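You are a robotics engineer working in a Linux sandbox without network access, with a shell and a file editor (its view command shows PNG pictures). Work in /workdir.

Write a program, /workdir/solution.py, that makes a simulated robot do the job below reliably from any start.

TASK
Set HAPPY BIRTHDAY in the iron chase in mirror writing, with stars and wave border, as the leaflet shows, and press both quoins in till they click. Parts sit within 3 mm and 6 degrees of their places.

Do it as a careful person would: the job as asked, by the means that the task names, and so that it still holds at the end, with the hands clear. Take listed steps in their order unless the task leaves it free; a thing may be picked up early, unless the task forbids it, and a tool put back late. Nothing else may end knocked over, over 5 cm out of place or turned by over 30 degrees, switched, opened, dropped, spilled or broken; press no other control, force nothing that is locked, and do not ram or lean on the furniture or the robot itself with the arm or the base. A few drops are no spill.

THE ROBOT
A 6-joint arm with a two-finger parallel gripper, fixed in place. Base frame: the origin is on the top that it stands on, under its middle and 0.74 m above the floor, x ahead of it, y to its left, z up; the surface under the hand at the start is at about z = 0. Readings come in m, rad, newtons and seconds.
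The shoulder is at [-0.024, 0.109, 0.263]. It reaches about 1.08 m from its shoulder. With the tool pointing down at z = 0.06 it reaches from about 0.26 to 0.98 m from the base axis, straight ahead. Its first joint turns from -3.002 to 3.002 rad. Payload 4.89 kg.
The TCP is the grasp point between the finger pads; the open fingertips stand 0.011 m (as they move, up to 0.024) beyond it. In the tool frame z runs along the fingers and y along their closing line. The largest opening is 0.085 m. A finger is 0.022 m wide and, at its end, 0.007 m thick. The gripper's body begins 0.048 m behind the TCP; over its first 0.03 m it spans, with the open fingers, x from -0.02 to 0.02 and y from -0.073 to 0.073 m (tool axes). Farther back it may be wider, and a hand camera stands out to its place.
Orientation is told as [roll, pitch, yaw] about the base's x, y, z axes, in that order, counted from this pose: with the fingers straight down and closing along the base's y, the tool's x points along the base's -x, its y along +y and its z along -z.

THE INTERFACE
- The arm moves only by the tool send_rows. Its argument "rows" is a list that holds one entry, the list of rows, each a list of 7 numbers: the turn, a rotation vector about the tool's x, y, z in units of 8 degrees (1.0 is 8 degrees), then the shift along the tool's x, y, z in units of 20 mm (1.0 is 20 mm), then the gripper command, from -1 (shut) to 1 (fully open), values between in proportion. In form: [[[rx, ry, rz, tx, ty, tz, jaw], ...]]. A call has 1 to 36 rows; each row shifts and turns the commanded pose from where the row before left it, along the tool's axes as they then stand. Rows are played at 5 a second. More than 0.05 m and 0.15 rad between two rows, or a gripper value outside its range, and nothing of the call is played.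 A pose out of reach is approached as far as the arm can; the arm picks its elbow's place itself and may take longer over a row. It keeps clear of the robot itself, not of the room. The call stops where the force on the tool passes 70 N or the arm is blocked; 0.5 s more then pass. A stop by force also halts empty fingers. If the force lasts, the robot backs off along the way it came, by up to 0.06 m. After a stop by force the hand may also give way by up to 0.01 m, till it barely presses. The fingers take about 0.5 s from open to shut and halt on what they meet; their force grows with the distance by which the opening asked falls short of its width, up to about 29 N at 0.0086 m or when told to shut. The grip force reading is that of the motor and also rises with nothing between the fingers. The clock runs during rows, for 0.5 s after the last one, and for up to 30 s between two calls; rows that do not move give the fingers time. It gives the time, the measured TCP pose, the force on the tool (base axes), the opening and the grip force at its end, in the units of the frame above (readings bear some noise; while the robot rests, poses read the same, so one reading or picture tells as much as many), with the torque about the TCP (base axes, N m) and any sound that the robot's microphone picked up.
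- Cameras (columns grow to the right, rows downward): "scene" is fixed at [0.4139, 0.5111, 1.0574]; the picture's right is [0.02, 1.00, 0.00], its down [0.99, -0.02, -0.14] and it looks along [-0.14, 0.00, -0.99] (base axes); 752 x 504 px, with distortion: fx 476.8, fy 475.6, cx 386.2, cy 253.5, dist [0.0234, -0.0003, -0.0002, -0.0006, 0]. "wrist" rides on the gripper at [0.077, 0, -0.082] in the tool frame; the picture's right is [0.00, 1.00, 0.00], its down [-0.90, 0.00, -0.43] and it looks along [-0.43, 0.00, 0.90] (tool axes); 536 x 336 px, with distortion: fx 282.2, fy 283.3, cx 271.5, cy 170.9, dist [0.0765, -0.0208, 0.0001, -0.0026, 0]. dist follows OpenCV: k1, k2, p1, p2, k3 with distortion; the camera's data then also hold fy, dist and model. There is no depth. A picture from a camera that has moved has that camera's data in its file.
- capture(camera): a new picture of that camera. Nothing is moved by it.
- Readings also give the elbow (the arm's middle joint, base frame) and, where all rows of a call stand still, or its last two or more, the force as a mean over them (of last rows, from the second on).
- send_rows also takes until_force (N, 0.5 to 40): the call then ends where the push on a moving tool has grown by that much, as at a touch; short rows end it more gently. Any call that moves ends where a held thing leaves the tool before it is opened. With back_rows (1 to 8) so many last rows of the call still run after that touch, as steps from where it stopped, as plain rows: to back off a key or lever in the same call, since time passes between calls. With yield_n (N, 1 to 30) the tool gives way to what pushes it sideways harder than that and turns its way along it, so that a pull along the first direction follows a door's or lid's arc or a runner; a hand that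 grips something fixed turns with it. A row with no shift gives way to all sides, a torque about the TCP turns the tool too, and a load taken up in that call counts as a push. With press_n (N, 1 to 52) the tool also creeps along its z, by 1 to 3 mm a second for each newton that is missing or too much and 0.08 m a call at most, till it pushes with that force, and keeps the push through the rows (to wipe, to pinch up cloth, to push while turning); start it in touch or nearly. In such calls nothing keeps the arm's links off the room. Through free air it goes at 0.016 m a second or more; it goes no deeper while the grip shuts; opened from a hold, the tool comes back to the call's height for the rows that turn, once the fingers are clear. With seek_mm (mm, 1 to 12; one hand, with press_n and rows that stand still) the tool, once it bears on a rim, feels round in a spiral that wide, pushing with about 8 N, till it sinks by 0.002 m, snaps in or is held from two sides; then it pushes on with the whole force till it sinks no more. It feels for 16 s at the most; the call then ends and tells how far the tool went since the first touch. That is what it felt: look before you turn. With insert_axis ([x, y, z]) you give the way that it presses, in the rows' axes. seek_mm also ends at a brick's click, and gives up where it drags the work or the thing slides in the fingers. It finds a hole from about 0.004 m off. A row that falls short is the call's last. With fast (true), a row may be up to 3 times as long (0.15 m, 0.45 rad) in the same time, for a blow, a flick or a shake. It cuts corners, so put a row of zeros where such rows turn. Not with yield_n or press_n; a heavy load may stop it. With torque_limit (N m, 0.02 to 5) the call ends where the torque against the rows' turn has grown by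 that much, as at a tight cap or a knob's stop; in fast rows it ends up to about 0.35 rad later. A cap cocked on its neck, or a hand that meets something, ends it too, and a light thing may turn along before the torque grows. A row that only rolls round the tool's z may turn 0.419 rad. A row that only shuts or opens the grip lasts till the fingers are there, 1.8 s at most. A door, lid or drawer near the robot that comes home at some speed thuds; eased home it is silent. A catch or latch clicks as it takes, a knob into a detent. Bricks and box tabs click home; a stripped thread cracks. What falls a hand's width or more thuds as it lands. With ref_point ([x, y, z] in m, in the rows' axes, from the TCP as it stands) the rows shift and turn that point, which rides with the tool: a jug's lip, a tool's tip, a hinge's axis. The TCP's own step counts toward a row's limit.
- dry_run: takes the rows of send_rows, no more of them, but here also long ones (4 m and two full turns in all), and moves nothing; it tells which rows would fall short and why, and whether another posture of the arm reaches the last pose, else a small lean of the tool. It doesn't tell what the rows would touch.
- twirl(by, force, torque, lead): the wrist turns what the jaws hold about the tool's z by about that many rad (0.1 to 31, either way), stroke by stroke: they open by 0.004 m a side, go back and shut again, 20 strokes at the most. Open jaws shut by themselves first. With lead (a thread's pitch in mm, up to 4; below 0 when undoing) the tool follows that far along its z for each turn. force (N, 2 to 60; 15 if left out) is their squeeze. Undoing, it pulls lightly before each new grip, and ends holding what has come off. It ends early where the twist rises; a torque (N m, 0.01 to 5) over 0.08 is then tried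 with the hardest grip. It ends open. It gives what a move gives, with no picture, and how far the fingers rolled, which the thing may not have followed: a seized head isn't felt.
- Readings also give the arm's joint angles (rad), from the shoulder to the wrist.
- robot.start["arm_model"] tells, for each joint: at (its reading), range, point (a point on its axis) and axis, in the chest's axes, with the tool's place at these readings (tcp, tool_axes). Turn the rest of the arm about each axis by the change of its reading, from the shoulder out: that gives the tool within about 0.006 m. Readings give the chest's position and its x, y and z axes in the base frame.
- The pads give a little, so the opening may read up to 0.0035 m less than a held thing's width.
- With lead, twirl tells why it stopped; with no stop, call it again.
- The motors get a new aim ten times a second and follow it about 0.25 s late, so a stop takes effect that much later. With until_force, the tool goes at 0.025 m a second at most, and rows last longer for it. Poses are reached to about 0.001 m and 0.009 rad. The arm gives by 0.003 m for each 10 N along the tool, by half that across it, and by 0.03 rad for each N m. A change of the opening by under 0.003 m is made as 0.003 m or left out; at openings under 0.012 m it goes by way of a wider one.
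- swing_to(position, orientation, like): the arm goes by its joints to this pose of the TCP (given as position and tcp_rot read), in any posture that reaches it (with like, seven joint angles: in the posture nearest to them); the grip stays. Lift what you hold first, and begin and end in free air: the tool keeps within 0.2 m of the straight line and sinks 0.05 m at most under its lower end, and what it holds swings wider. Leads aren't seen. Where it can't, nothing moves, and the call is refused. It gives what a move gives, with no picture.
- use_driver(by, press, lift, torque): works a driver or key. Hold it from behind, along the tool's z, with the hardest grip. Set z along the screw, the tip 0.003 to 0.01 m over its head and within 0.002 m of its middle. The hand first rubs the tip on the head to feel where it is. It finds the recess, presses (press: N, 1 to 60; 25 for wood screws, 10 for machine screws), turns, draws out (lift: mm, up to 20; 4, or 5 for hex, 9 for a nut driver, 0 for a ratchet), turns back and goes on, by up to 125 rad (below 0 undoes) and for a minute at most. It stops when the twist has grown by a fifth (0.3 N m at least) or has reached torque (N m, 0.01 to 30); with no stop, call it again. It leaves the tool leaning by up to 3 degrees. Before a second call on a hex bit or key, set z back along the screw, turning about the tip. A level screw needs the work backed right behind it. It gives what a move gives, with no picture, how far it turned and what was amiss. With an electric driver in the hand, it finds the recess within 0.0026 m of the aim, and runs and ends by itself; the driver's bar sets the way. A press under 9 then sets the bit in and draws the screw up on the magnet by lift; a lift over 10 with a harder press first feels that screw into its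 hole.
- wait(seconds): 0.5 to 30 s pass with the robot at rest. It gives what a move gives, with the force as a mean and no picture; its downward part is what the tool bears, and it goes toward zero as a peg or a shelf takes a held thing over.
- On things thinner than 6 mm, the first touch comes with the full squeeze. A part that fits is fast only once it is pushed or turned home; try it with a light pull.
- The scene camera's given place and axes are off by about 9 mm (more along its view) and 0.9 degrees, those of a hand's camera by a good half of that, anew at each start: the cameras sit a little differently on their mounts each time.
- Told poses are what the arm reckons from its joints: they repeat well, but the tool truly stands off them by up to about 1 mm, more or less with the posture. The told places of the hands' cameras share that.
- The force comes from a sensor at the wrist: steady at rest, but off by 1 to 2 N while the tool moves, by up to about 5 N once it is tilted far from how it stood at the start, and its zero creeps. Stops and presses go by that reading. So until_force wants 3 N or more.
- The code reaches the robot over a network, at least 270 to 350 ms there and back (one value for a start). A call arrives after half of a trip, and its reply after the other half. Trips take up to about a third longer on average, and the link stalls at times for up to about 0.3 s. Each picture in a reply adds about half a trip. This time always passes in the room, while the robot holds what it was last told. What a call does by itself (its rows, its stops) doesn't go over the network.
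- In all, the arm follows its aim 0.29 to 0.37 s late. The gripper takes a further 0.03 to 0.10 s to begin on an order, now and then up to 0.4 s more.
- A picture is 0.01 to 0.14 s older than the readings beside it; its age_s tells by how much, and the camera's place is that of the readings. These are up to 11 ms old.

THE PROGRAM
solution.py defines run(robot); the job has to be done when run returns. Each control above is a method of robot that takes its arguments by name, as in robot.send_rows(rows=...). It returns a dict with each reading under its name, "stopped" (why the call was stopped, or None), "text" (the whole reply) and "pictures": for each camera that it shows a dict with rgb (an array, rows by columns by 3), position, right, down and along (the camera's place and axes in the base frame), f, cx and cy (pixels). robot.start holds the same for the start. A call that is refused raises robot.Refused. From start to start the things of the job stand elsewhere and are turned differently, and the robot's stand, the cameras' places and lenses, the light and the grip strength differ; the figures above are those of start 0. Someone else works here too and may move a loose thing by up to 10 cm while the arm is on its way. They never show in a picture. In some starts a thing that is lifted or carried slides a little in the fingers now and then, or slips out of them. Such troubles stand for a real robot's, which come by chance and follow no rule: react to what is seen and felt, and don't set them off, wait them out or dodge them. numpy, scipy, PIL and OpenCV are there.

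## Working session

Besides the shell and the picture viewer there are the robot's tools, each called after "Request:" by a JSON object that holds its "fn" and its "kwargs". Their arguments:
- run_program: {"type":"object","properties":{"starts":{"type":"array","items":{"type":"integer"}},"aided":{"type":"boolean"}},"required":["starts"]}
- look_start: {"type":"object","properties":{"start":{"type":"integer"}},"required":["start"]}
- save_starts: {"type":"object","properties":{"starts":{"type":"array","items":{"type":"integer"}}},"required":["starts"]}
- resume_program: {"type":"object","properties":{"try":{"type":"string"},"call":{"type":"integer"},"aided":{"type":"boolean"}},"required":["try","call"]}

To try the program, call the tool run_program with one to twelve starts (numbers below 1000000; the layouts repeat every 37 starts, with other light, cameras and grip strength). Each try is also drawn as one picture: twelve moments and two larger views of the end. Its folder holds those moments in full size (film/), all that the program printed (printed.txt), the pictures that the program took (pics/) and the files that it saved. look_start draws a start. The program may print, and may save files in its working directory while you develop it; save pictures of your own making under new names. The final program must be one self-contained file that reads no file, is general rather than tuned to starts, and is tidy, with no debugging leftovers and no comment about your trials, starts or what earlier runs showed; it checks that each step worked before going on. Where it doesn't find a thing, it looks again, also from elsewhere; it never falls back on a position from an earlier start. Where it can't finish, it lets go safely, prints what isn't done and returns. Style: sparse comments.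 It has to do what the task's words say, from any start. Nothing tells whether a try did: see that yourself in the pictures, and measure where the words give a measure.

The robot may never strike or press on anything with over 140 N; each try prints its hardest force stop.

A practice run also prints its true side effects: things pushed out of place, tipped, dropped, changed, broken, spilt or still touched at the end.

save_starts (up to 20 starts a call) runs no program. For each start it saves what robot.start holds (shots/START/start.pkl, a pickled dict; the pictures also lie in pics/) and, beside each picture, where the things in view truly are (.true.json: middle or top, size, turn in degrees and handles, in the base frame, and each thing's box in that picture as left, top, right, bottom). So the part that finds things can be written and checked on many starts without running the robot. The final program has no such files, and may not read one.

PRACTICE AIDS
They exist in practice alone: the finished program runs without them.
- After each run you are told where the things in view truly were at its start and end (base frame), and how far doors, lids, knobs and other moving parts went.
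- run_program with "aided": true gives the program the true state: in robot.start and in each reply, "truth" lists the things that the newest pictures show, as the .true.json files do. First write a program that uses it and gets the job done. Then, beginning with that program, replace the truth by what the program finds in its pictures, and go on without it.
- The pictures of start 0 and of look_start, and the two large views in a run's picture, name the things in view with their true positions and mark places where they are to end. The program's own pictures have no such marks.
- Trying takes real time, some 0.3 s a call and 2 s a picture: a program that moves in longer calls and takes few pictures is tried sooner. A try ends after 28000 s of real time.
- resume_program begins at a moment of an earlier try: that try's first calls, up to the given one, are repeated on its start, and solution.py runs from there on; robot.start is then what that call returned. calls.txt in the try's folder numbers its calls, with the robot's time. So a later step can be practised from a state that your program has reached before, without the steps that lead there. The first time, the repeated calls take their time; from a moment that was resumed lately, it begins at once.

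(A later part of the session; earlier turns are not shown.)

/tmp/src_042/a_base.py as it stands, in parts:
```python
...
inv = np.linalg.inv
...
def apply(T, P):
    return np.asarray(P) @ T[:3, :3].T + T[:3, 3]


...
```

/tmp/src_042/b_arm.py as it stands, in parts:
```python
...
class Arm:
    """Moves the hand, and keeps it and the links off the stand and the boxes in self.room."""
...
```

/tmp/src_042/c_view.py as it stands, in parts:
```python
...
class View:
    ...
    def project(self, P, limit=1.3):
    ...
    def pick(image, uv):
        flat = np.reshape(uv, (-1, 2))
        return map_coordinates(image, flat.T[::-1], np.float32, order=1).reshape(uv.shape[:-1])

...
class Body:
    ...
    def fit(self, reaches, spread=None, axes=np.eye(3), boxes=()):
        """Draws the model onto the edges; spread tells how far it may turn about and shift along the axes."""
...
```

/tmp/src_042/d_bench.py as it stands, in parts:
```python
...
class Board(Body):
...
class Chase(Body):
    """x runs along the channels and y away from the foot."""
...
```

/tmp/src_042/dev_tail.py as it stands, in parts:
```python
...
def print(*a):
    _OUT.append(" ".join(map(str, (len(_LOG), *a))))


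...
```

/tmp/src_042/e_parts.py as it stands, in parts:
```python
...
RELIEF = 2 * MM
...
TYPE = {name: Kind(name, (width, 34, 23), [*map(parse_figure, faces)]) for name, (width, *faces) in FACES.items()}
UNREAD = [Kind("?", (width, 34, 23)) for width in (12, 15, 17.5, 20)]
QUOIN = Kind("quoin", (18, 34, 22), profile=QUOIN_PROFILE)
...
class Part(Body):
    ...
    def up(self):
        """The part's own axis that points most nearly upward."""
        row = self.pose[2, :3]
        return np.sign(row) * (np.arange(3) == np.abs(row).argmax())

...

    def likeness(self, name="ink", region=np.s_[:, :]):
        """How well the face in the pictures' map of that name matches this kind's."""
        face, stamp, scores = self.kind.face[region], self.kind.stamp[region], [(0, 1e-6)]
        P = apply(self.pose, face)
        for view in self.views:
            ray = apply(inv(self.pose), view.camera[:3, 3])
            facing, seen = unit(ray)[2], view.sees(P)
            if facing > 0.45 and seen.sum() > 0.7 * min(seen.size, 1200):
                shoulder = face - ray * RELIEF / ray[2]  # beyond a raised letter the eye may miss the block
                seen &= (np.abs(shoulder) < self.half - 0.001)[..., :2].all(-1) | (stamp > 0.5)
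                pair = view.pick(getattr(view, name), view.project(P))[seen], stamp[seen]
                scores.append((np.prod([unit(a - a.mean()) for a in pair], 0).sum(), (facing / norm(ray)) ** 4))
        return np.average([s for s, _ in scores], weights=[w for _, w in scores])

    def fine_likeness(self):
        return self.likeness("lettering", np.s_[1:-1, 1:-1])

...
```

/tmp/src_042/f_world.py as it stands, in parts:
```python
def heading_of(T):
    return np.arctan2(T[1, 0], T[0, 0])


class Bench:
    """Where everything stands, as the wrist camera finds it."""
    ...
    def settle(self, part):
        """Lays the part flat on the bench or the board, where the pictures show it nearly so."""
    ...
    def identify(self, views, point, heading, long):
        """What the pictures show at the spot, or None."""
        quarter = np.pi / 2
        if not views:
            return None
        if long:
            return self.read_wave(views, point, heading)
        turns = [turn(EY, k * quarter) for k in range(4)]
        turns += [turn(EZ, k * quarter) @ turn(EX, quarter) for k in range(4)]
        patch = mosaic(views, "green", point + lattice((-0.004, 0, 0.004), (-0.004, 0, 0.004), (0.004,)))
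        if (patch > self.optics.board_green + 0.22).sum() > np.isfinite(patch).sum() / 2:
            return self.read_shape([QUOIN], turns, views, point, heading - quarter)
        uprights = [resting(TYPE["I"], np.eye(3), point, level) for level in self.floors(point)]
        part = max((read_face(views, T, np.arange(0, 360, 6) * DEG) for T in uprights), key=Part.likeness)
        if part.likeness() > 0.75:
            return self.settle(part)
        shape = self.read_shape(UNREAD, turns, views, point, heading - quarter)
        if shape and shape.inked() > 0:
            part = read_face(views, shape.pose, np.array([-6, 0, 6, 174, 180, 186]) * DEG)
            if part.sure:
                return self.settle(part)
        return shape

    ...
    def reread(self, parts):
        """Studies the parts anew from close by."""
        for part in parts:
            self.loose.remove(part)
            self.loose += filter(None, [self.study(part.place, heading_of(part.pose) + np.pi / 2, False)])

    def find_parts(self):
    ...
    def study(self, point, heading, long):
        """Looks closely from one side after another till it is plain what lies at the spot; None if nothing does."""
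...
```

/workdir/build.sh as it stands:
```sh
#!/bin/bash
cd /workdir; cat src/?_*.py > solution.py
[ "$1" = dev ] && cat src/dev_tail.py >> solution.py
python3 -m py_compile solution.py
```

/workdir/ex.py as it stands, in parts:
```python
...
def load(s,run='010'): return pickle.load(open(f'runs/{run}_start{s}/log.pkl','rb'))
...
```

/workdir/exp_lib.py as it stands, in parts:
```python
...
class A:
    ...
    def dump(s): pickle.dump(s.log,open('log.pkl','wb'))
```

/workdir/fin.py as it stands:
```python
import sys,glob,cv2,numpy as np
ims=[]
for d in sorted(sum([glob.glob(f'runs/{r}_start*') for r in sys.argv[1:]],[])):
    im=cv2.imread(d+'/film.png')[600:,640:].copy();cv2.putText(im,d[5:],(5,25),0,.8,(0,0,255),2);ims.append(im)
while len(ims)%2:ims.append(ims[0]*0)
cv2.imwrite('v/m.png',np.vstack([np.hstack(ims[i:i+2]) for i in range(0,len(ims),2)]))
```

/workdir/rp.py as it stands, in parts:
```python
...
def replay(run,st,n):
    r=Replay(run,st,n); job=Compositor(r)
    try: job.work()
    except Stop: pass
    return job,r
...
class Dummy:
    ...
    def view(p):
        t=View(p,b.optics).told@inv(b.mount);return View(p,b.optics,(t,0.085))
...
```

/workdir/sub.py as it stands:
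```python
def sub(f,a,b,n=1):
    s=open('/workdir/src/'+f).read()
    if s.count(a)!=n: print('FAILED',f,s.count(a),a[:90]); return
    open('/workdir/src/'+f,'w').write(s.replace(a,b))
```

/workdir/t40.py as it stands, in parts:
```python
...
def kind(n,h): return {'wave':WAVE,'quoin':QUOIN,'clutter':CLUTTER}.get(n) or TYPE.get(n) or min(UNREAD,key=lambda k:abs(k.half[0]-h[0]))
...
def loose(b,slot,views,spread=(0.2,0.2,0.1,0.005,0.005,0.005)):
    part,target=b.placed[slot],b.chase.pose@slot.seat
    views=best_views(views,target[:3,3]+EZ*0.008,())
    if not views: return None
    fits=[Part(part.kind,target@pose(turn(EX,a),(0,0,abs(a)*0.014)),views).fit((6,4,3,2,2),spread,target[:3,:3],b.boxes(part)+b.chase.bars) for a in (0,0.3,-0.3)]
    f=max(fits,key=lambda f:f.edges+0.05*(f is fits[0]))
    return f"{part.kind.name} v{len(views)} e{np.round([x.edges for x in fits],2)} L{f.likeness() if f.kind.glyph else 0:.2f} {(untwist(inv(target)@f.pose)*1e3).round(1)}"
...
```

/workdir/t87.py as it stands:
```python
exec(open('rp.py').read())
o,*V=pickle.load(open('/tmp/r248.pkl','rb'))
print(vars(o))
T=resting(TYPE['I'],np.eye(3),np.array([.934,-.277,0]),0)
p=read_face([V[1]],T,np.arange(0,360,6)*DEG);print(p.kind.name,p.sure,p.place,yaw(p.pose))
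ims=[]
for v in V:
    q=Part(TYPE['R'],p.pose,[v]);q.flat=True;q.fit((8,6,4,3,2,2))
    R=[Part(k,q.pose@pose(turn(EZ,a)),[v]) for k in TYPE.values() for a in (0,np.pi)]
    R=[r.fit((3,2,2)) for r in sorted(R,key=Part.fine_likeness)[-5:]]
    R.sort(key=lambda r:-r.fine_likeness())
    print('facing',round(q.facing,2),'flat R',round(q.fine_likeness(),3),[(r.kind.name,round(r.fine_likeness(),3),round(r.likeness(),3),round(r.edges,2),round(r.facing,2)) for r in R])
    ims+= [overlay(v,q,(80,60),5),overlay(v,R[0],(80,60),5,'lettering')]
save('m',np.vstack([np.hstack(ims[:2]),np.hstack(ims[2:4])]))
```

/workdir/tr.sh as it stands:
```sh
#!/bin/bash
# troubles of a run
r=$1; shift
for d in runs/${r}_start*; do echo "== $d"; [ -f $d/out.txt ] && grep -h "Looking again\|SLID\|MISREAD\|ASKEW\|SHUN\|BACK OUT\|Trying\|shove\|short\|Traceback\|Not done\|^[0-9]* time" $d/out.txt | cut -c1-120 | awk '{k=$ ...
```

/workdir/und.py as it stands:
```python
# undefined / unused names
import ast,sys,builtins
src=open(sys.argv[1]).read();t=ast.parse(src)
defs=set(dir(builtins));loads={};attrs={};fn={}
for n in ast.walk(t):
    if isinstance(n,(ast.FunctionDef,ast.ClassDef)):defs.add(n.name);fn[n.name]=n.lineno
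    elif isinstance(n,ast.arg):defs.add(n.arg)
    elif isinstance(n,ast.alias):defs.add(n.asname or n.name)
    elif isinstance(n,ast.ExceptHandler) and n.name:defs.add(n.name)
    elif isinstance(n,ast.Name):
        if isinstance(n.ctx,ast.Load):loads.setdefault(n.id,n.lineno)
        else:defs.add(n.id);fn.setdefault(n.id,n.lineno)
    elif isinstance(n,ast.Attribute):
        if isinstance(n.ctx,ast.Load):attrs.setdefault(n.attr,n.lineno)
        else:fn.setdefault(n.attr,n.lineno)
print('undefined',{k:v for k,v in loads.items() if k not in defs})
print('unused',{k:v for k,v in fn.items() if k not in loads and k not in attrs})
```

```bash
cd /workdir; ./tr.sh 042 | cut -c1-170; grep -E " part " runs/042_start248090/out.txt | awk '$1<80 || $1>900' | cut -c1-110 | head -50
```

```text
== runs/042_start1856
334 | SLID [ -0.  127.6   0.    0.9   0.    0.6]
335 | BACK OUT time: 912.6
out | out of reach, approached as far as the arm can: row 6 (row 6: the arm would meet the robot's body; short by 0.005 m and 
336 | Looking again: out of reach
347 | SLID [   0.  -126.2   -0.    -1.1    0.    -0.8]
383 | shove <wave e0.00 L0.00 v4 sure flat > [  -0. 1000.    0.] [-180.   161.2    4. ] [-0.5 38.   0. ]
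428 | SLID [ 0.  98.5 -0.   0.3  0.  -0. ]
440,545 | Looking again: 'wave' is not where it was
484 | Looking again: stopped in row 4: the held thing left the tool; the commanded pose is now the measured one
686 | time 2186.8 cpu 562 calls 686 pictures 189
== runs/042_start1862
322 | Looking again: 'wave' is not where it was
443 | time 1123.8 cpu 230 calls 443 pictures 112
== runs/042_start1863
244 | take <T e0.81 L0.97 v3 sure flat > [   0.    0. 1000.] [-280.  -254.6    7. ] lean 0.77 ASKEW
463 | time 1188.0 cpu 236 calls 463 pictures 113
== runs/042_start1865
448,496,551,606,661,716,769,824,879 | Looking again: 'Y' is not found
981 | shove <wave e0.78 L0.93 v3 sure flat > [   0.   -0. 1000.] [-61.9 128.4  16. ] [ 33.5 -47.3   0. ]
1065 | shove <quoin e0.70 v3 sure flat > [1000.    0.   -0.] [-181.7  132.9   13.5] [ 14.7 -56.1   0. ]
1159 | time 3795.4 cpu 1005 calls 1159 pictures 371
== runs/042_start1875
346 | shove <wave e0.37 L0.00 v3 sure flat > [   0. 1000.   -0.] [ 19.  164.3   4. ] [-156.8 -151.5    0. ]
442 | BACK OUT time: 1242.1
out | out of reach, approached as far as the arm can: row 18 (row 18: the arm would meet the robot's body; short by 0.013 m an
443 | Looking again: out of reach
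531 | time 1505.8 cpu 411 calls 531 pictures 135
== runs/042_start1881
166 | Looking again: 'P' is not found
561 | time 1571.5 cpu 382 calls 561 pictures 157
== runs/042_start248090
273,321,369,417,465,513,561,609,657,705, | Looking again: 'H' is not found
984 | Not done: 'H' is not set in line 2.
984 | Not done: 'D' is not set in line 2.
984 | Not done: 'A' is not set in line 2.
984 | Not done: 'Y' is not set in line 2.
984 | Not done: 'wave' is not set in line 3.
984 | Not done: 'quoin' is not set in line 1.
984 | Not done: 'quoin' is not set in line 2.
984 | Not done: the quoin of line 1 is not pressed in.
984 | Not done: the quoin of line 2 is not pressed in.
984 | time 2728.3 cpu 949 calls 984 pictures 416
63 part <wave e0.78 L0.94 v3 sure flat > [-43.8  66.5  16. ] [   0.   -0. 1000.]
63 part <S e0.71 L0.96 v4 sure flat > [-164.6  -85.2   16. ] [  -0.    0. 1000.]
63 part <quoin e0.78 v3 sure flat > [-96.1 -19.1  13.5] [1000.    0.   -0.]
63 part <D e0.65 L0.95 v3 sure flat > [-263.4 -240.8    7. ] [   0.   -0. 1000.]
63 part <I e0.74 L0.71 v3 sure flat > [ 162.6 -172.8    1.5] [1000.   -0.   -0.]
63 part <A e0.64 L0.97 v2 sure flat > [279.2 -84.9  16. ] [   0.   -0. 1000.]
63 part <N e0.60 L0.96 v2 sure flat > [165.1 -20.7  16. ] [  -0.    0. 1000.]
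63 part <E e0.67 L0.97 v4 sure flat > [222.2 -20.   16. ] [  -0.   -0. 1000.]
63 part <A e0.67 L0.95 v2 sure flat > [323.1 -75.7  16. ] [  -0.   -0. 1000.]
63 part <H e0.84 L0.95 v3 sure flat > [89.2 24.7 16. ] [   0.    0. 1000.]
63 part <* e0.64 L0.97 v3 sure flat > [294.1  42.7  16. ] [   0.   -0. 1000.]
63 part <P e0.86 L0.97 v3 sure flat > [37.4 55.8 16. ] [   0.    0. 1000.]
63 part <Y e0.86 L0.98 v2 sure flat > [360.   76.9  16. ] [   0.    0. 1000.]
63 part <quoin e0.54 v4 sure flat > [ 13.7 138.9  13.5] [-1000.    -0.     0.]
63 part <B e0.62 L0.98 v3 sure flat > [-124.7  109.6   16. ] [  -0.   -0. 1000.]
63 part <Y e0.76 L0.97 v3 sure flat > [-256.9  140.5   16. ] [  -0.    0. 1000.]
63 part <R e0.70 L0.95 v2 sure flat > [295.3 160.2   7. ] [  -0.    0. 1000.]
63 part <T e0.76 L0.98 v4 sure flat > [-248.8  -21.1   16. ] [   0.   -0. 1000.]
63 part <* e0.68 L0.97 v2 sure flat > [-329.2  105.    16. ] [   0.    0. 1000.]
63 part <I e0.83 L0.98 v4 sure flat > [-285.8  -95.2   16. ] [  -0.   -0. 1000.]
63 part <P e0.74 L0.96 v2 sure flat > [-357.7  -25.    16. ] [   0.    0. 1000.]
933 part <wave e0.78 L0.92 v3 sure flat > [-43.8  67.   16. ] [  -0.   -0. 1000.]
933 part <quoin e0.78 v3 sure flat > [-96.3 -18.9  13.5] [1000.    0.    0.]
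933 part <D e0.65 L0.95 v3 sure flat > [-263.7 -241.     7. ] [  -0.   -0. 1000.]
933 part <A e0.67 L0.95 v2 sure flat > [322.7 -76.2  16. ] [  -0.   -0. 1000.]
933 part <Y e0.86 L0.98 v2 sure flat > [359.6  76.7  16. ] [   0.    0. 1000.]
933 part <quoin e0.54 v4 sure flat > [ 13.2 138.9  13.5] [-1000.    -0.     0.]
933 part <S e0.87 L0.99 v1 sure flat > [-164.9  -85.    16. ] [  -0.   -0. 1000.]
933 part <I e0.49 L0.37 v3 sure flat > [ 162.7 -171.9    1.5] [1000.   -0.   -0.]
933 part <N e0.83 L0.97 v1 sure flat > [164.9 -20.2  16. ] [   0.    0. 1000.]
933 part <E e0.91 L0.92 v1 sure flat > [221.8 -20.   16. ] [  -0.   -0. 1000.]
981 part <wave e0.78 L0.93 v3 sure flat > [-43.9  66.8  16. ] [  -0.   -0. 1000.]
981 part <quoin e0.78 v3 sure flat > [-96.3 -19.   13.5] [1000.    0.    0.]
981 part <D e0.65 L0.95 v3 sure flat > [-263.8 -241.     7. ] [  -0.   -0. 1000.]
981 part <A e0.67 L0.95 v2 sure flat > [322.7 -76.   16. ] [  -0.   -0. 1000.]
981 part <Y e0.86 L0.98 v2 sure flat > [359.6  76.7  16. ] [   0.    0. 1000.]
981 part <quoin e0.54 v4 sure flat > [ 13.3 138.8  13.5] [-1000.    -0.     0.]
981 part <S e0.86 L0.99 v1 sure flat > [-164.9  -85.1   16. ] [  -0.    0. 1000.]
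981 part <I e0.43 L0.41 v3 sure flat > [ 162.8 -172.1    1.5] [1000.   -0.   -0.]
981 part <N e0.80 L0.94 v1 sure flat > [164.8 -20.1  16. ] [   0.    0. 1000.]
981 part <E e0.89 L0.91 v1 sure flat > [221.9 -20.   16. ] [   0.   -0. 1000.]
```

```bash
cd /workdir && grep -vE " part | confirm | seated " runs/042_start248090/out.txt | awk '$1>270' | cut -c1-170 | head -70
```

```text
273 Looking again: 'H' is not found
273 trouble 752.50
321 Looking again: 'H' is not found
321 trouble 887.10
369 Looking again: 'H' is not found
369 trouble 1018.60
417 Looking again: 'H' is not found
417 trouble 1145.80
465 Looking again: 'H' is not found
465 trouble 1277.70
513 Looking again: 'H' is not found
513 trouble 1409.10
561 Looking again: 'H' is not found
561 trouble 1545.30
609 Looking again: 'H' is not found
609 trouble 1683.90
657 Looking again: 'H' is not found
657 trouble 1813.20
705 Looking again: 'H' is not found
705 trouble 1950.80
753 Looking again: 'H' is not found
753 trouble 2084.20
801 Looking again: 'H' is not found
801 trouble 2221.20
849 Looking again: 'H' is not found
849 trouble 2351.00
897 Looking again: 'H' is not found
897 trouble 2482.60
945 Looking again: 'H' is not found
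945 trouble 2616.60
984 Not done: 'H' is not set in line 2.
984 Not done: 'D' is not set in line 2.
984 Not done: 'A' is not set in line 2.
984 Not done: 'Y' is not set in line 2.
984 Not done: 'wave' is not set in line 3.
984 Not done: 'quoin' is not set in line 1.
984 Not done: 'quoin' is not set in line 2.
984 Not done: the quoin of line 1 is not pressed in.
984 Not done: the quoin of line 2 is not pressed in.
984 time 2728.3 cpu 949 calls 984 pictures 416
```

```bash
cd /workdir && export OMP_NUM_THREADS=1 && for s in 1865 1881; do echo == $s; n=$(grep -m1 " part " runs/042_start$s/out.txt | cut -d' ' -f1); grep -E "^$n part" runs/042_start$s/out.txt | cut -c1-100; done; grep -E "^(495|495|550|935|93.|92.) part|^9[0-7]. (take|staged)" runs/042_start1865/out.txt | cut -c1-110 | head -30; grep -E "^(2[01].) (part|take|staged)" runs/042_start1881/out.txt | cut -c1-110 | head -24
```

```text
== 1865
67 part <wave e0.78 L0.97 v3 sure flat > [-62.4 128.5  16. ] [   0.   -0. 1000.]
67 part <S e0.61 L0.96 v2 sure flat > [-164.8  -84.9   16. ] [  -0.    0. 1000.]
67 part <H e0.56 L0.92 v4 sure flat > [164.9 -84.8  16. ] [  -0.   -0. 1000.]
67 part <N e0.50 L0.92 v5 sure flat > [164.7 -20.   16. ] [   0.   -0. 1000.]
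67 part <T e0.84 L0.97 v3 sure > [-152.1 -155.7   11.8] [ 47.1 373.9 926.3]
67 part <P e0.69 L0.96 v2 sure flat > [-109.2 -271.6    7. ] [   0.   -0. 1000.]
67 part <I e0.96 L0.99 v2 sure flat > [-349.2 -132.1   16. ] [  -0.   -0. 1000.]
67 part <P e0.73 L0.97 v4 sure flat > [-158.    21.8   16. ] [  -0.   -0. 1000.]
67 part <D e0.69 L0.94 v4 sure flat > [-283.    -0.1   16. ] [   0.    0. 1000.]
67 part <* e0.64 L0.96 v2 sure flat > [-222.1   44.9   16. ] [   0.    0. 1000.]
67 part <H e0.79 L0.94 v5 sure flat > [-123.2   73.7   16. ] [   0.    0. 1000.]
67 part <quoin e0.70 v3 sure flat > [-182.4  133.3   13.5] [1000.    0.    0.]
67 part <Y e0.83 L0.98 v2 sure flat > [-273.3  135.3   16. ] [   0.    0. 1000.]
67 part <quoin e0.65 v3 sure flat > [140.1 105.9  13.5] [1000.    0.   -0.]
67 part <E e0.81 L0.97 v2 sure flat > [222.1 -20.   16. ] [  -0.   -0. 1000.]
67 part <B e0.71 L0.95 v4 sure flat > [215.1  48.6  16. ] [  -0.    0. 1000.]
67 part <A e0.77 L0.96 v1 sure flat > [298.3 -83.7  16. ] [   0.    0. 1000.]
67 part <R e0.71 L0.93 v2 sure flat > [303.9   6.   16. ] [  -0.    0. 1000.]
67 part <I e0.20 L0.31 v3 sure flat > [262.8 172.5   1.5] [-1000.     0.     0.]
67 part <?20 e0.62 v3 sure flat > [395.2  16.7   5.5] [-1000.     0.     0.]
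67 part <A e0.61 L0.96 v4 sure > [381.1 -78.6  11.8] [-270.5 -268.3  924.6]
== 1881
70 part <wave e0.80 L0.96 v1 sure flat > [-42.7 119.   16. ] [  -0.   -0. 1000.]
70 part <S e0.66 L0.94 v4 sure flat > [-164.6  -84.9   16. ] [  -0.    0. 1000.]
70 part <P e0.74 L0.96 v4 sure flat > [-210.7 -103.    16. ] [  -0.   -0. 1000.]
70 part <D e0.80 L0.96 v1 sure flat > [-186.6 -209.7    7. ] [   0.   -0. 1000.]
70 part <quoin e0.72 v4 sure flat > [-120.5   64.4   13.5] [-1000.     0.     0.]
70 part <H e0.78 L0.95 v3 sure flat > [62.3 63.  16. ] [  -0.    0. 1000.]
70 part <T e0.62 L0.96 v4 sure flat > [-261.5    6.    16. ] [   0.   -0. 1000.]
70 part <?18 e0.45 v3 sure flat > [-216.5  162.5    4.3] [-1000.    -0.    -0.]
70 part <* e0.57 L0.97 v3 sure flat > [-359.2   64.    16. ] [   0.   -0. 1000.]
70 part <Y e0.77 L0.93 v3 sure flat > [-396.2   -4.6    5.5] [1000.    0.   -0.]
70 part <I e0.88 L0.97 v4 sure flat > [-344.7 -131.2   16. ] [  -0.   -0. 1000.]
70 part <N e0.62 L0.94 v2 sure flat > [165.3 -20.3  16. ] [  -0.    0. 1000.]
70 part <B e0.86 L0.96 v1 sure flat > [164.4  68.   16. ] [  -0.    0. 1000.]
70 part <* e0.68 L0.97 v2 sure flat > [220.   42.8  16. ] [  -0.    0. 1000.]
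70 part <E e0.79 L0.97 v2 sure flat > [222.3 -20.2  16. ] [  -0.    0. 1000.]
70 part <quoin e0.71 v3 sure flat > [210.1 140.   13.5] [-1000.    -0.    -0.]
70 part <Y e0.50 L0.95 v4 sure flat > [296.7 101.   16. ] [   0.    0. 1000.]
70 part <R e0.67 L0.95 v2 sure flat > [348.9  15.1  16. ] [   0.    0. 1000.]
70 part <H e0.78 L0.93 v2 sure flat > [273.  -76.4  16. ] [   0.    0. 1000.]
70 part <A e0.62 L0.95 v4 sure flat > [219.  -96.9  16. ] [   0.    0. 1000.]
70 part <A e0.70 L0.95 v1 sure flat > [364.  -72.1  16. ] [   0.   -0. 1000.]
934 take <?18 e0.54 v3 sure flat > [-1000.    -0.     0.] [264.4 173.1   4.3] lean 0.98 
954 staged <Y e0.44 L0.87 v3 sure flat > [1000.    0.   -0.]
954 take <Y e0.44 L0.87 v3 sure flat > [1000.    0.   -0.] [  60.  -238.7    5.5] lean 0.87 
967 staged <Y e0.91 L0.99 v1 sure flat > [  -0.    0. 1000.]
967 take <Y e0.91 L0.99 v1 sure flat > [  -0.    0. 1000.] [-150.1   30.2   16. ] lean 0.98 
205 part <wave e0.80 L0.81 v1 sure flat > [-43.3 119.   16. ] [  -0.   -0. 1000.]
205 part <D e0.80 L0.81 v1 sure flat > [-185.8 -210.     7. ] [   0.   -0. 1000.]
205 part <quoin e0.72 v4 sure flat > [-120.8   64.4   13.5] [-1000.     0.    -0.]
205 part <T e0.62 L0.89 v4 sure flat > [-262.2    6.    16. ] [   0.   -0. 1000.]
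205 part <* e0.57 L0.90 v3 sure flat > [-359.9   64.1   16. ] [   0.   -0. 1000.]
205 part <Y e0.77 L0.95 v3 sure flat > [-396.5   -5.4    5.5] [1000.    0.   -0.]
205 part <B e0.86 L0.82 v1 sure flat > [164.  68.  16.] [  -0.    0. 1000.]
205 part <quoin e0.71 v3 sure flat > [210.1 140.   13.5] [-1000.    -0.    -0.]
205 part <Y e0.50 L0.93 v4 sure flat > [296.6 100.8  16. ] [   0.    0. 1000.]
205 part <R e0.67 L0.90 v2 sure flat > [348.7  14.8  16. ] [   0.    0. 1000.]
205 part <H e0.78 L0.81 v2 sure flat > [273.1 -75.7  16. ] [   0.    0. 1000.]
205 part <A e0.70 L0.89 v1 sure flat > [363.7 -72.   16. ] [   0.   -0. 1000.]
205 part <S e0.79 L0.93 v1 sure flat > [-164.7  -85.    16. ] [   0.   -0. 1000.]
205 part <I e0.99 L0.99 v1 sure flat > [-344.9 -131.1   16. ] [  -0.    0. 1000.]
205 part <N e0.83 L0.89 v1 sure flat > [165.  -19.9  16. ] [   0.    0. 1000.]
205 part <E e0.89 L0.86 v1 sure flat > [222.1 -20.   16. ] [   0.   -0. 1000.]
205 part <I e0.14 L0.09 v3 sure flat > [-214.4   88.9   10.5] [1000.   -0.   -0.]
219 take <P e0.70 L0.95 v3 sure flat > [1000.   -0.   -0.] [-214.1   89.5   14. ] lean 0.87 
```

```bash
cd /workdir && export OMP_NUM_THREADS=1 && cat > t92.py <<'E'
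exec(open('rp.py').read())
inner=Bench.identify;D=[]
def identify(s,views,point,heading,long):
    o=inner(s,views,point,heading,long)
    if o and not long and o.kind is not QUOIN and (o.up[2]<=0 or not o.kind.glyph):
        D.append((views,point,heading,o.kind.name,o.pose))
        print(s.arm.robot.i,len(views),o.kind.name,o.sure,(apply(inv(s.board.pose),o.place)*1e3).round(),o.up,*([round(o.likeness(),2),round(o.fine_likeness(),2),round(o.facing,2)] if o.kind.glyph else []),flush=True)
    return o
Bench.identify=identify
job,r=replay('042',int(sys.argv[1]),int(sys.argv[2]));print(r.i)
b=job.bench;pickle.dump((b.optics,b.board.pose,b.chase.pose,D),open(f'/tmp/id{sys.argv[1]}.pkl','wb'))
E
(timeout 200 python3 t92.py 248090 63 > o1.txt 2>&1 & timeout 200 python3 t92.py 1881 90 > o2.txt 2>&1; wait); cat o1.txt o2.txt
```

```text
49 1 ? False [ 163. -169.    4.] [-1.  0.  0.]
51 1 ? False [ 162. -173.    9.] [1. 0. 0.]
53 2 ? False [ 164. -172.    3.] [ 1. -0.  0.]
55 3 I True [ 162. -172.    1.] [ 1. -0. -0.] 0.69 0.61 0.74
63
54 1 ? False [-217.  163.    6.] [-1. -0. -0.]
56 2 ? False [-216.  163.    6.] [-1. -0.  0.]
58 3 ? True [-216.  163.    4.] [-1. -0. -0.]
58 1 ? False [-395.   -5.    3.] [-1. -0.  0.]
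60 1 ? False [-393.    0.   13.] [-0.  1.  0.]
62 2 ? False [-397.   -4.    4.] [1. 0. 0.]
64 3 Y True [-396.   -5.    6.] [ 1. -0. -0.] 0.83 0.82 0.74
90
```

```bash
cd /workdir && export OMP_NUM_THREADS=1 && python3 - <<'E'
from sub import sub
sub('e_parts.py','''    def likeness(self, name="ink", region=np.s_[:, :]):
        """How well the face in the pictures' map of that name matches this kind's."""
        face, stamp, scores = self.kind.face[region], self.kind.stamp[region], [(0, 1e-6)]
''','''    def likeness(self, fine=False):
        """How well the face in the pictures matches this kind's; fine, it goes by a letter's slits."""
        region = np.s_[1:-1, 1:-1] if fine else np.s_[:, :]
        face, stamp, scores = self.kind.face[region], self.kind.stamp[region], [(0, 1e-6)]
''')
sub('e_parts.py','''                shoulder = face - ray * RELIEF / ray[2]  # beyond a raised letter the eye may miss the block
                seen &= (np.abs(shoulder) < self.half - 0.001)[..., :2].all(-1) | (stamp > 0.5)
                pair = view.pick(getattr(view, name), view.project(P))[seen], stamp[seen]
''','''                if fine and facing > 0.8:  # past a raised letter the eye may miss the block
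                    seen &= (np.abs(face - ray * RELIEF / ray[2]) < self.half - 0.001)[..., :2].all(-1) | (stamp > 0.5)
                pair = view.pick(view.lettering if fine else view.ink, view.project(P))[seen], stamp[seen]
''')
sub('e_parts.py','self.likeness("lettering", np.s_[1:-1, 1:-1])','self.likeness(fine=True)')
sub('f_world.py','''            if part.sure:
                return self.settle(part)
        return shape''','''            if part.sure and self.settle(part).likeness() > 0.75:
                return part
        return shape''')
sub('f_world.py','''        """Studies the parts anew from close by."""
        for part in parts:
            self.loose.remove(part)
            self.loose += filter(None, [self.study(part.place, heading_of(part.pose) + np.pi / 2, False)])
''','''        """Studies the parts anew from close by; a block whose face is not turned upward then counts as unread."""
        for part in parts:
            self.loose.remove(part)
            part = self.study(part.place, heading_of(part.pose) + np.pi / 2, False)
            if part and part.kind in TYPE.values() and part.up[2] <= 0:
                blocks = [Part(kind, part.pose, part.views).fit((8, 7, 6, 4, 3, 2)) for kind in UNREAD]
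                part = max(map(self.settle, blocks), key=Part.agreement)
            self.loose += filter(None, [part])
''')
E
cat > t93.py <<'E'
exec(open('rp.py').read())
st=pickle.load(open('shots/5/start.pkl','rb'))
for s in (248090,1881):
    o,B,C,D=pickle.load(open(f'/tmp/id{s}.pkl','rb'));b=Bench(Arm(Dummy(st)));b.optics=o;b.board=Board(B);b.chase=Chase(C,[])
    for views,point,heading,name,T in D:
        if len(views)<3: continue
        p=b.identify(views,point,heading,False);print(s,'was',name,'now',p.kind.name,p.half[0]*2e3,p.sure,p.place,p.up)
        if name in TYPE:
            q=Part(TYPE[name],T,views);b.loose=[q];b.study=lambda *a:q;b.reread([q]);r=b.loose[0];print('    reread ->',r.kind.name,r.half[0]*2e3,r.place,r.up,r.flat,round(r.edges,2));b.loose=[]
E
(python3 t93.py > o1.txt 2>&1 & SRC=/tmp/src_040 python3 t93.py > o2.txt 2>&1; wait); echo NEW; cat o1.txt; echo OLD040; grep was o2.txt; python3 t87.py | tail -4 | sed 's/np.float64//g' | cut -c1-130
```

```text
NEW
248090 was ? now ? 15.0 True [ 0.606 -0.42   0.008] [ 1.  0. -0.]
248090 was ? now ? 15.0 True [ 0.606 -0.42   0.008] [ 1.  0. -0.]
248090 was I now ? 15.0 True [ 0.606 -0.42   0.008] [ 1.  0. -0.]
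    reread -> ? 15.0 [ 0.606 -0.42   0.008] [ 1.  0. -0.] True 0.36
1881 was ? now ? 17.5 True [-0.09   0.577  0.009] [-1. -0. -0.]
1881 was ? now ? 17.5 True [-0.09   0.577  0.009] [-1. -0. -0.]
1881 was ? now ? 17.5 True [-0.09   0.577  0.009] [-1. -0. -0.]
1881 was ? now Y 20.0 True [-0.099  0.332  0.01 ] [ 1.  0. -0.]
1881 was ? now Y 20.0 True [-0.099  0.332  0.01 ] [ 1.  0. -0.]
1881 was Y now Y 20.0 True [-0.099  0.332  0.01 ] [ 1.  0. -0.]
    reread -> ? 20.0 [-0.099  0.332  0.01 ] [ 1. -0. -0.] True 0.55
OLD040
248090 was ? now ? 15.0 True [ 0.606 -0.42   0.008] [ 1.  0. -0.]
248090 was ? now ? 15.0 True [ 0.606 -0.42   0.008] [ 1.  0. -0.]
248090 was I now ? 15.0 True [ 0.606 -0.42   0.008] [ 1.  0. -0.]
1881 was ? now ? 17.5 True [-0.09   0.577  0.009] [-1. -0. -0.]
1881 was ? now ? 17.5 True [-0.09   0.577  0.009] [-1. -0. -0.]
1881 was ? now ? 17.5 True [-0.09   0.577  0.009] [-1. -0. -0.]
1881 was ? now Y 20.0 True [-0.099  0.332  0.01 ] [ 1.  0. -0.]
1881 was ? now Y 20.0 True [-0.099  0.332  0.01 ] [ 1.  0. -0.]
1881 was Y now Y 20.0 True [-0.099  0.332  0.01 ] [ 1.  0. -0.]
facing 0.83 flat R 0.903 [('R', (0.9), (0.9), (0.83), (0.84)), ('B', (0.847), (0.882), (0.76), (0.84)), ('H', (0.794), (0.843), (0
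facing 1.0 flat R 0.976 [('R', (0.977), (0.981), (0.84), (1.0)), ('B', (0.854), (0.918), (0.75), (0.99)), ('R', (0.849), (0.873), 
facing 0.83 flat R 0.894 [('R', (0.891), (0.887), (0.74), (0.83)), ('B', (0.851), (0.877), (0.76), (0.84)), ('H', (0.784), (0.839)
facing 1.0 flat R 0.977 [('R', (0.978), (0.979), (0.84), (1.0)), ('R', (0.855), (0.88), (0.62), (0.98)), ('B', (0.848), (0.91), (0
```

```bash
cd /workdir && ./build.sh && python3 und.py solution.py; grep -n -E "pickle|open\(|truth|#" solution.py; awk 'length>140' solution.py | wc -l; cp solution.py /tmp/final_043.py; rm -rf /tmp/src_043; cp -r src /tmp/src_043
```

```text
undefined {}
unused {'run': 2106, '_': 363}
320:            if len(self.load):  # a load stays low and near the straight line
817:# Width of each block (mm), then the figures of its mirrored face (0.1 mm); holes run clockwise.
946:                if fine and facing > 0.8:  # past a raised letter the eye may miss the block
0
```

Request:
{"fn": "run_program", "kwargs": {"starts": [127947,645402,628206,304191,581629,165214]}}

```text
start 127947: the program ran to its end; ended at 1232 s after 471 calls; force stops 0; side effects: none; picture: runs/043_start127947/film.png
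truly, at the start (base frame, m): iron chase middle [0.237, 0.555, 0.019], turned 45.0 degrees; star block middle [0.007, 0.431, 0.021], turned -135.0 degrees; letter h block middle [-0.029, 0.532, 0.021], turned -126.0 degrees; letter a block middle [0.429, 0.677, 0.021], turned 39.0 degrees; letter p block middle [0.045, 0.385, 0.021], turned 50.0 degrees; letter p block middle [0.056, 0.486, 0.021], turned 122.0 degrees; letter y block middle [0.427, 0.745, 0.021], turned 20.0 degrees; star block middle [0.468, 0.846, 0.021], turned 122.0 degrees; letter b block middle [0.225, 0.771, 0.021], turned 70.0 degrees; letter i block middle [0.219, 0.361, 0.016], turned -150.0 degrees; letter r block middle [0.401, 0.87, 0.021], turned -74.0 degrees; letter t block middle [0.251, 0.398, 0.017], turned 64.0 degrees; letter h block middle [0.389, 0.636, 0.021], turned 45.0 degrees; letter d block middle [0.395, 0.48, 0.012], turned -97.0 degrees; letter a block middle [0.509, 0.775, 0.021], turned 149.0 degrees; letter y block middle [-0.101, 0.467, 0.021], turned 174.0 degrees
truly, at the end (base frame, m): iron chase middle [0.237, 0.556, 0.019], turned 45.0 degrees; star block middle [0.253, 0.636, 0.029], turned 45.0 degrees; letter h block middle [0.245, 0.555, 0.029], turned 45.0 degrees; letter a block middle [0.226, 0.609, 0.029], turned 45.0 degrees; letter p block middle [0.199, 0.583, 0.029], turned 45.0 degrees; letter p block middle [0.213, 0.596, 0.029], turned 45.0 degrees; letter y block middle [0.186, 0.569, 0.029], turned 45.0 degrees; star block middle [0.171, 0.554, 0.029], turned 45.0 degrees; letter b block middle [0.291, 0.601, 0.029], turned 45.0 degrees; letter i block middle [0.281, 0.59, 0.029], turned -135.0 degrees; letter r block middle [0.27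, 0.579, 0.029], turned 45.0 degrees; letter t block middle [0.257, 0.567, 0.029], turned 45.0 degrees; letter h block middle [0.239, 0.622, 0.029], turned 45.0 degrees; letter d block middle [0.233, 0.543, 0.029], turned 45.0 degrees; letter a block middle [0.221, 0.53, 0.029], turned 45.0 degrees; letter y block middle [0.207, 0.517, 0.029], turned 45.0 degrees
Looking again: stopped in row 4: the held thing left the tool; the commanded pose is now the measured one
Looking again: stopped in row 4: the held thing left the tool; the commanded pose is now the measured one
The forme is set, and both quoins have clicked.

start 645402: the program ran to its end; ended at 1085 s after 416 calls; force stops 0; side effects: none; picture: runs/043_start645402/film.png
truly, at the start (base frame, m): iron chase middle [0.573, -0.262, 0.019], turned 127.0 degrees; star block middle [0.419, 0.134, 0.021], turned -154.0 degrees; letter h block middle [0.572, 0.05, 0.021], turned 108.0 degrees; letter a block middle [0.706, -0.421, 0.021], turned 107.0 degrees; letter p block middle [0.341, 0.055, 0.021], turned -64.0 degrees; letter p block middle [0.605, -0.107, 0.021], turned -43.0 degrees; letter y block middle [0.889, -0.25, 0.021], turned -98.0 degrees; star block middle [0.873, -0.37, 0.021], turned -34.0 degrees; letter b block middle [0.715, -0.087, 0.021], turned 36.0 degrees; letter i block middle [0.392, 0.083, 0.021], turned -178.0 degrees; letter r block middle [0.933, -0.305, 0.021], turned -51.0 degrees; letter t block middle [0.465, -0.079, 0.021], turned -122.0 degrees; letter h block middle [0.672, -0.354, 0.021], turned -45.0 degrees; letter d block middle [0.414, -0.017, 0.021], turned 56.0 degrees; letter a block middle [0.812, -0.477, 0.021], turned -119.0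 degrees; letter y block middle [0.505, 0.117, 0.021], turned 142.0 degrees
truly, at the end (base frame, m): iron chase middle [0.572, -0.263, 0.019], turned 127.0 degrees; star block middle [0.565, -0.329, 0.029], turned 128.0 degrees; letter h block middle [0.506, -0.252, 0.029], turned 127.0 degrees; letter a block middle [0.517, -0.267, 0.029], turned 127.0 degrees; letter p block middle [0.54, -0.296, 0.029], turned 127.0 degrees; letter p block middle [0.528, -0.281, 0.029], turned 127.0 degrees; letter y block middle [0.552, -0.312, 0.029], turned 127.0 degrees; star block middle [0.494, -0.236, 0.029], turned 127.0 degrees; letter b block middle [0.534, -0.203, 0.029], turned 127.0 degrees; letter i block middle [0.543, -0.214, 0.029], turned 127.0 degrees; letter r block middle [0.553, -0.227, 0.029], turned 127.0 degrees; letter t block middle [0.563, -0.241, 0.029], turned 127.0 degrees; letter h block middle [0.573, -0.254, 0.029], turned 127.0 degrees; letter d block middle [0.584, -0.268, 0.029], turned 127.0 degrees; letter a block middle [0.595, -0.282, 0.029], turned 127.0 degrees; letter y block middle [0.606, -0.297, 0.029], turned 127.0 degrees
The forme is set, and both quoins have clicked.

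start 628206: the program ran to its end; ended at 1267 s after 505 calls; force stops 0; side effects: none; picture: runs/043_start628206/film.png
truly, at the start (base frame, m): iron chase middle [0.554, 0.181, 0.017], turned -75.0 degrees; star block middle [0.296, 0.431, 0.021], turned -120.0 degrees; letter h block middle [0.438, 0.436, 0.021], turned 157.0 degrees; letter a block middle [0.793, 0.24, 0.021], turned -159.0 degrees; letter p block middle [0.219, 0.289, 0.021], turned -73.0 degrees; letter p block middle [0.377, 0.43, 0.021], turned 86.0 degrees; letter y block middle [0.943, 0.327, 0.017], turned -111.0 degrees; star block middle [0.812, 0.481, 0.011], turned -93.0 degrees; letter b block middle [0.674, 0.41, 0.021], turned 96.0 degrees; letter i block middle [0.325, 0.259, 0.021], turned 132.0 degrees; letter r block middle [0.916, 0.416, 0.021], turned 44.0 degrees; letter t block middle [0.246, 0.149, 0.016], turned 180.0 degrees; letter h block middle [0.736, 0.169, 0.021], turned 111.0 degrees; letter d block middle [0.21, 0.206, 0.021], turned -104.0 degrees; letter a block middle [0.839, 0.225, 0.021], turned 3.0 degrees; letter y block middle [0.224, 0.394, 0.021], turned -64.0 degrees
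truly, at the end (base frame, m): iron chase middle [0.554, 0.179, 0.017], turned -75.0 degrees; star block middle [0.615, 0.124, 0.025], turned -75.0 degrees; letter h block middle [0.549, 0.172, 0.027], turned -75.0 degrees; letter a block middle [0.54, 0.205, 0.028], turned -75.0 degrees; letter p block middle [0.596, 0.197, 0.028], turned -76.0 degrees; letter p block middle [0.601, 0.179, 0.027], turned -75.0 degrees; letter y block middle [0.535, 0.224, 0.028], turned -75.0 degrees; star block middle [0.586, 0.236, 0.029], turned -76.0 degrees; letter b block middle [0.565, 0.109, 0.025], turned -75.0 degrees; letter i block middle [0.562, 0.123, 0.025], turned 105.0 degrees; letter r block middle [0.558, 0.139, 0.026], turned -75.0 degrees; letter t block middle [0.553, 0.155, 0.026], turned -75.0 degrees; letter h block middle [0.61, 0.144, 0.026], turned -75.0 degrees; letter d block middle [0.545, 0.189, 0.027], turned -75.0 degrees; letter a block middle [0.606, 0.161, 0.027], turned -75.0 degrees; letter y block middle [0.592, 0.216, 0.028], turned -76.0 degrees
Trying another viewpoint: out of reach
The forme is set, and both quoins have clicked.

start 304191: the program ran to its end; ended at 1202 s after 483 calls; force stops 0; side effects: none; picture: runs/043_start304191/film.png
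truly, at the start (base frame, m): iron chase middle [0.202, 0.59, 0.019], turned 45.0 degrees; star block middle [-0.129, 0.421, 0.021], turned -87.0 degrees; letter h block middle [0.006, 0.566, 0.021], turned 13.0 degrees; letter a block middle [0.394, 0.712, 0.021], turned 39.0 degrees; letter p block middle [0.072, 0.376, 0.021], turned -169.0 degrees; letter p block middle [0.086, 0.716, 0.021], turned -135.0 degrees; letter y block middle [0.377, 0.936, 0.021], turned -177.0 degrees; star block middle [0.259, 0.939, 0.011], turned 130.0 degrees; letter b block middle [0.245, 0.745, 0.021], turned 161.0 degrees; letter i block middle [0.169, 0.405, 0.021], turned -62.0 degrees; letter r block middle [0.392, 0.786, 0.021], turned -61.0 degrees; letter t block middle [0.249, 0.42, 0.012], turned -28.0 degrees; letter h block middle [0.522, 0.825, 0.009], turned -160.0 degrees; letter d block middle [0.001, 0.472, 0.021], turned -61.0 degrees; letter a block middle [0.434, 0.752, 0.021], turned 48.0 degrees; letter y block middle [-0.04, 0.506, 0.021], turned 89.0 degrees
truly, at the end (base frame, m): iron chase middle [0.202, 0.591, 0.019], turned 45.0 degrees; star block middle [0.218, 0.671, 0.029], turned 45.0 degrees; letter h block middle [0.204, 0.657, 0.029], turned 45.0 degrees; letter a block middle [0.191, 0.644, 0.029], turned 45.0 degrees; letter p block middle [0.178, 0.631, 0.029], turned 45.0 degrees; letter p block middle [0.164, 0.618, 0.029], turned 45.0 degrees; letter y block middle [0.172, 0.552, 0.029], turned 45.0 degrees; star block middle [0.135, 0.589, 0.029], turned 45.0 degrees; letter b block middle [0.256, 0.636, 0.029], turned 45.0 degrees; letter i block middle [0.245, 0.626, 0.029], turned -135.0 degrees; letter r block middle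 [0.234, 0.614, 0.029], turned 45.0 degrees; letter t block middle [0.222, 0.602, 0.029], turned 45.0 degrees; letter h block middle [0.21, 0.59, 0.029], turned 45.0 degrees; letter d block middle [0.198, 0.578, 0.029], turned 45.0 degrees; letter a block middle [0.186, 0.565, 0.029], turned 45.0 degrees; letter y block middle [0.15, 0.603, 0.029], turned 45.0 degrees
The forme is set, and both quoins have clicked.

start 581629: the program ran to its end; ended at 1312 s after 494 calls; force stops 0; side effects: none; picture: runs/043_start581629/film.png
truly, at the start (base frame, m): iron chase middle [0.452, 0.249, 0.019], turned 100.0 degrees; letter h block middle [0.555, 0.447, 0.021], turned 71.0 degrees; letter a block middle [0.671, 0.214, 0.021], turned 159.0 degrees; letter p block middle [0.331, 0.068, 0.012], turned -100.0 degrees; letter p block middle [0.314, 0.357, 0.021], turned -98.0 degrees; letter y block middle [0.828, 0.289, 0.021], turned -17.0 degrees; star block middle [0.789, 0.34, 0.021], turned -148.0 degrees; letter b block middle [0.577, 0.395, 0.021], turned -155.0 degrees; letter i block middle [0.318, 0.17, 0.021], turned -72.0 degrees; letter r block middle [0.684, 0.342, 0.021], turned -26.0 degrees; letter h block middle [0.616, 0.2, 0.021], turned -160.0 degrees; letter a block middle [0.766, 0.205, 0.021], turned -56.0 degrees; wave border middle [0.46, 0.405, 0.021], turned 0.0 degrees; spring quoin middle [0.338, 0.447, 0.018], turned 136.0 degrees; spring quoin middle [0.62, 0.338, 0.018], turned 147.0 degrees; letter s block middle [0.295, 0.225, 0.021], turned -6.0 degrees
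truly, at the end (base frame, m): iron chase middle [0.452, 0.249, 0.019], turned 100.0 degrees; star block middle [0.415, 0.194, 0.029], turned 100.0 degrees; letter h block middle [0.458, 0.256, 0.029], turned 100.0 degrees; letter a block middle [0.402, 0.271, 0.029], turned 100.0 degrees; letter p block middle [0.409, 0.234, 0.029], turned 100.0 degrees; letter p block middle [0.405, 0.253, 0.029], turned 100.0 degrees; letter y block middle [0.412, 0.215, 0.029], turned 99.0 degrees; star block middle [0.396, 0.308, 0.029], turned 100.0 degrees; letter b block middle [0.447, 0.32, 0.029], turned 100.0 degrees; letter i block middle [0.449, 0.305, 0.029], turned -80.0 degrees; letter r block middle [0.452, 0.289, 0.029], turned 100.0 degrees; letter t block middle [0.455, 0.272, 0.029], turned 100.0 degrees; letter h block middle [0.399, 0.289, 0.029], turned 100.0 degrees; letter d block middle [0.46, 0.238, 0.029], turned 100.0 degrees; letter a block middle [0.463, 0.221, 0.029], turned 100.0 degrees; letter y block middle [0.467, 0.202, 0.029], turned 100.0 degrees
Looking again: 'P' is not between the fingers as planned
The forme is set, and both quoins have clicked.

start 165214: the program ran to its end; ended at 1409 s after 528 calls; force stops 0; side effects: none; picture: runs/043_start165214/film.png
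truly, at the start (base frame, m): iron chase middle [0.166, 0.555, 0.019], turned 45.0 degrees; star block middle [-0.154, 0.518, 0.011], turned 147.0 degrees; letter h block middle [-0.063, 0.476, 0.021], turned -96.0 degrees; letter a block middle [0.366, 0.658, 0.021], turned -165.0 degrees; letter p block middle [0.243, 0.41, 0.012], turned -152.0 degrees; letter p block middle [0.061, 0.471, 0.021], turned 99.0 degrees; letter y block middle [0.261, 0.904, 0.021], turned 6.0 degrees; star block middle [0.388, 0.882, 0.011], turned -162.0 degrees; letter b block middle [0.253, 0.734, 0.021], turned 129.0 degrees; letter i block middle [0.283, 0.45, 0.012], turned 104.0 degrees; letter r block middle [0.368, 0.775, 0.021], turned -135.0 degrees; letter t block middle [0.015, 0.371, 0.021], turned -163.0 degrees; letter h block middle [0.312, 0.624, 0.021], turned -21.0 degrees; letter d block middle [0.067, 0.278, 0.016], turned 61.0 degrees; letter a block middle [0.361, 0.577, 0.017], turned -105.0 degrees; letter y block middle [-0.138, 0.353, 0.021], turned 128.0 degrees
truly, at the end (base frame, m): iron chase middle [0.166, 0.556, 0.019], turned 45.0 degrees; star block middle [0.182, 0.635, 0.029], turned 45.0 degrees; letter h block middle [0.175, 0.555, 0.029], turned 45.0 degrees; letter a block middle [0.15, 0.53, 0.029], turned 45.0 degrees; letter p block middle [0.129, 0.582, 0.029], turned 45.0 degrees; letter p block middle [0.142, 0.596, 0.029], turned 45.0 degrees; letter y block middle [0.137, 0.517, 0.029], turned 45.0 degrees; star block middle [0.1, 0.554, 0.029], turned 45.0 degrees; letter b block middle [0.22, 0.601, 0.029], turned 45.0 degrees; letter i block middle [0.21, 0.59, 0.029], turned 45.0 degrees; letter r block middle [0.199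, 0.579, 0.029], turned 45.0 degrees; letter t block middle [0.186, 0.567, 0.029], turned 45.0 degrees; letter h block middle [0.168, 0.622, 0.029], turned 45.0 degrees; letter d block middle [0.162, 0.542, 0.029], turned 45.0 degrees; letter a block middle [0.156, 0.609, 0.029], turned 45.0 degrees; letter y block middle [0.115, 0.568, 0.029], turned 45.0 degrees
Looking again: 'quoin' is not found
The forme is set, and both quoins have clicked.
```

```bash
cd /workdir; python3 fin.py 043
```

```text
(no output)
```

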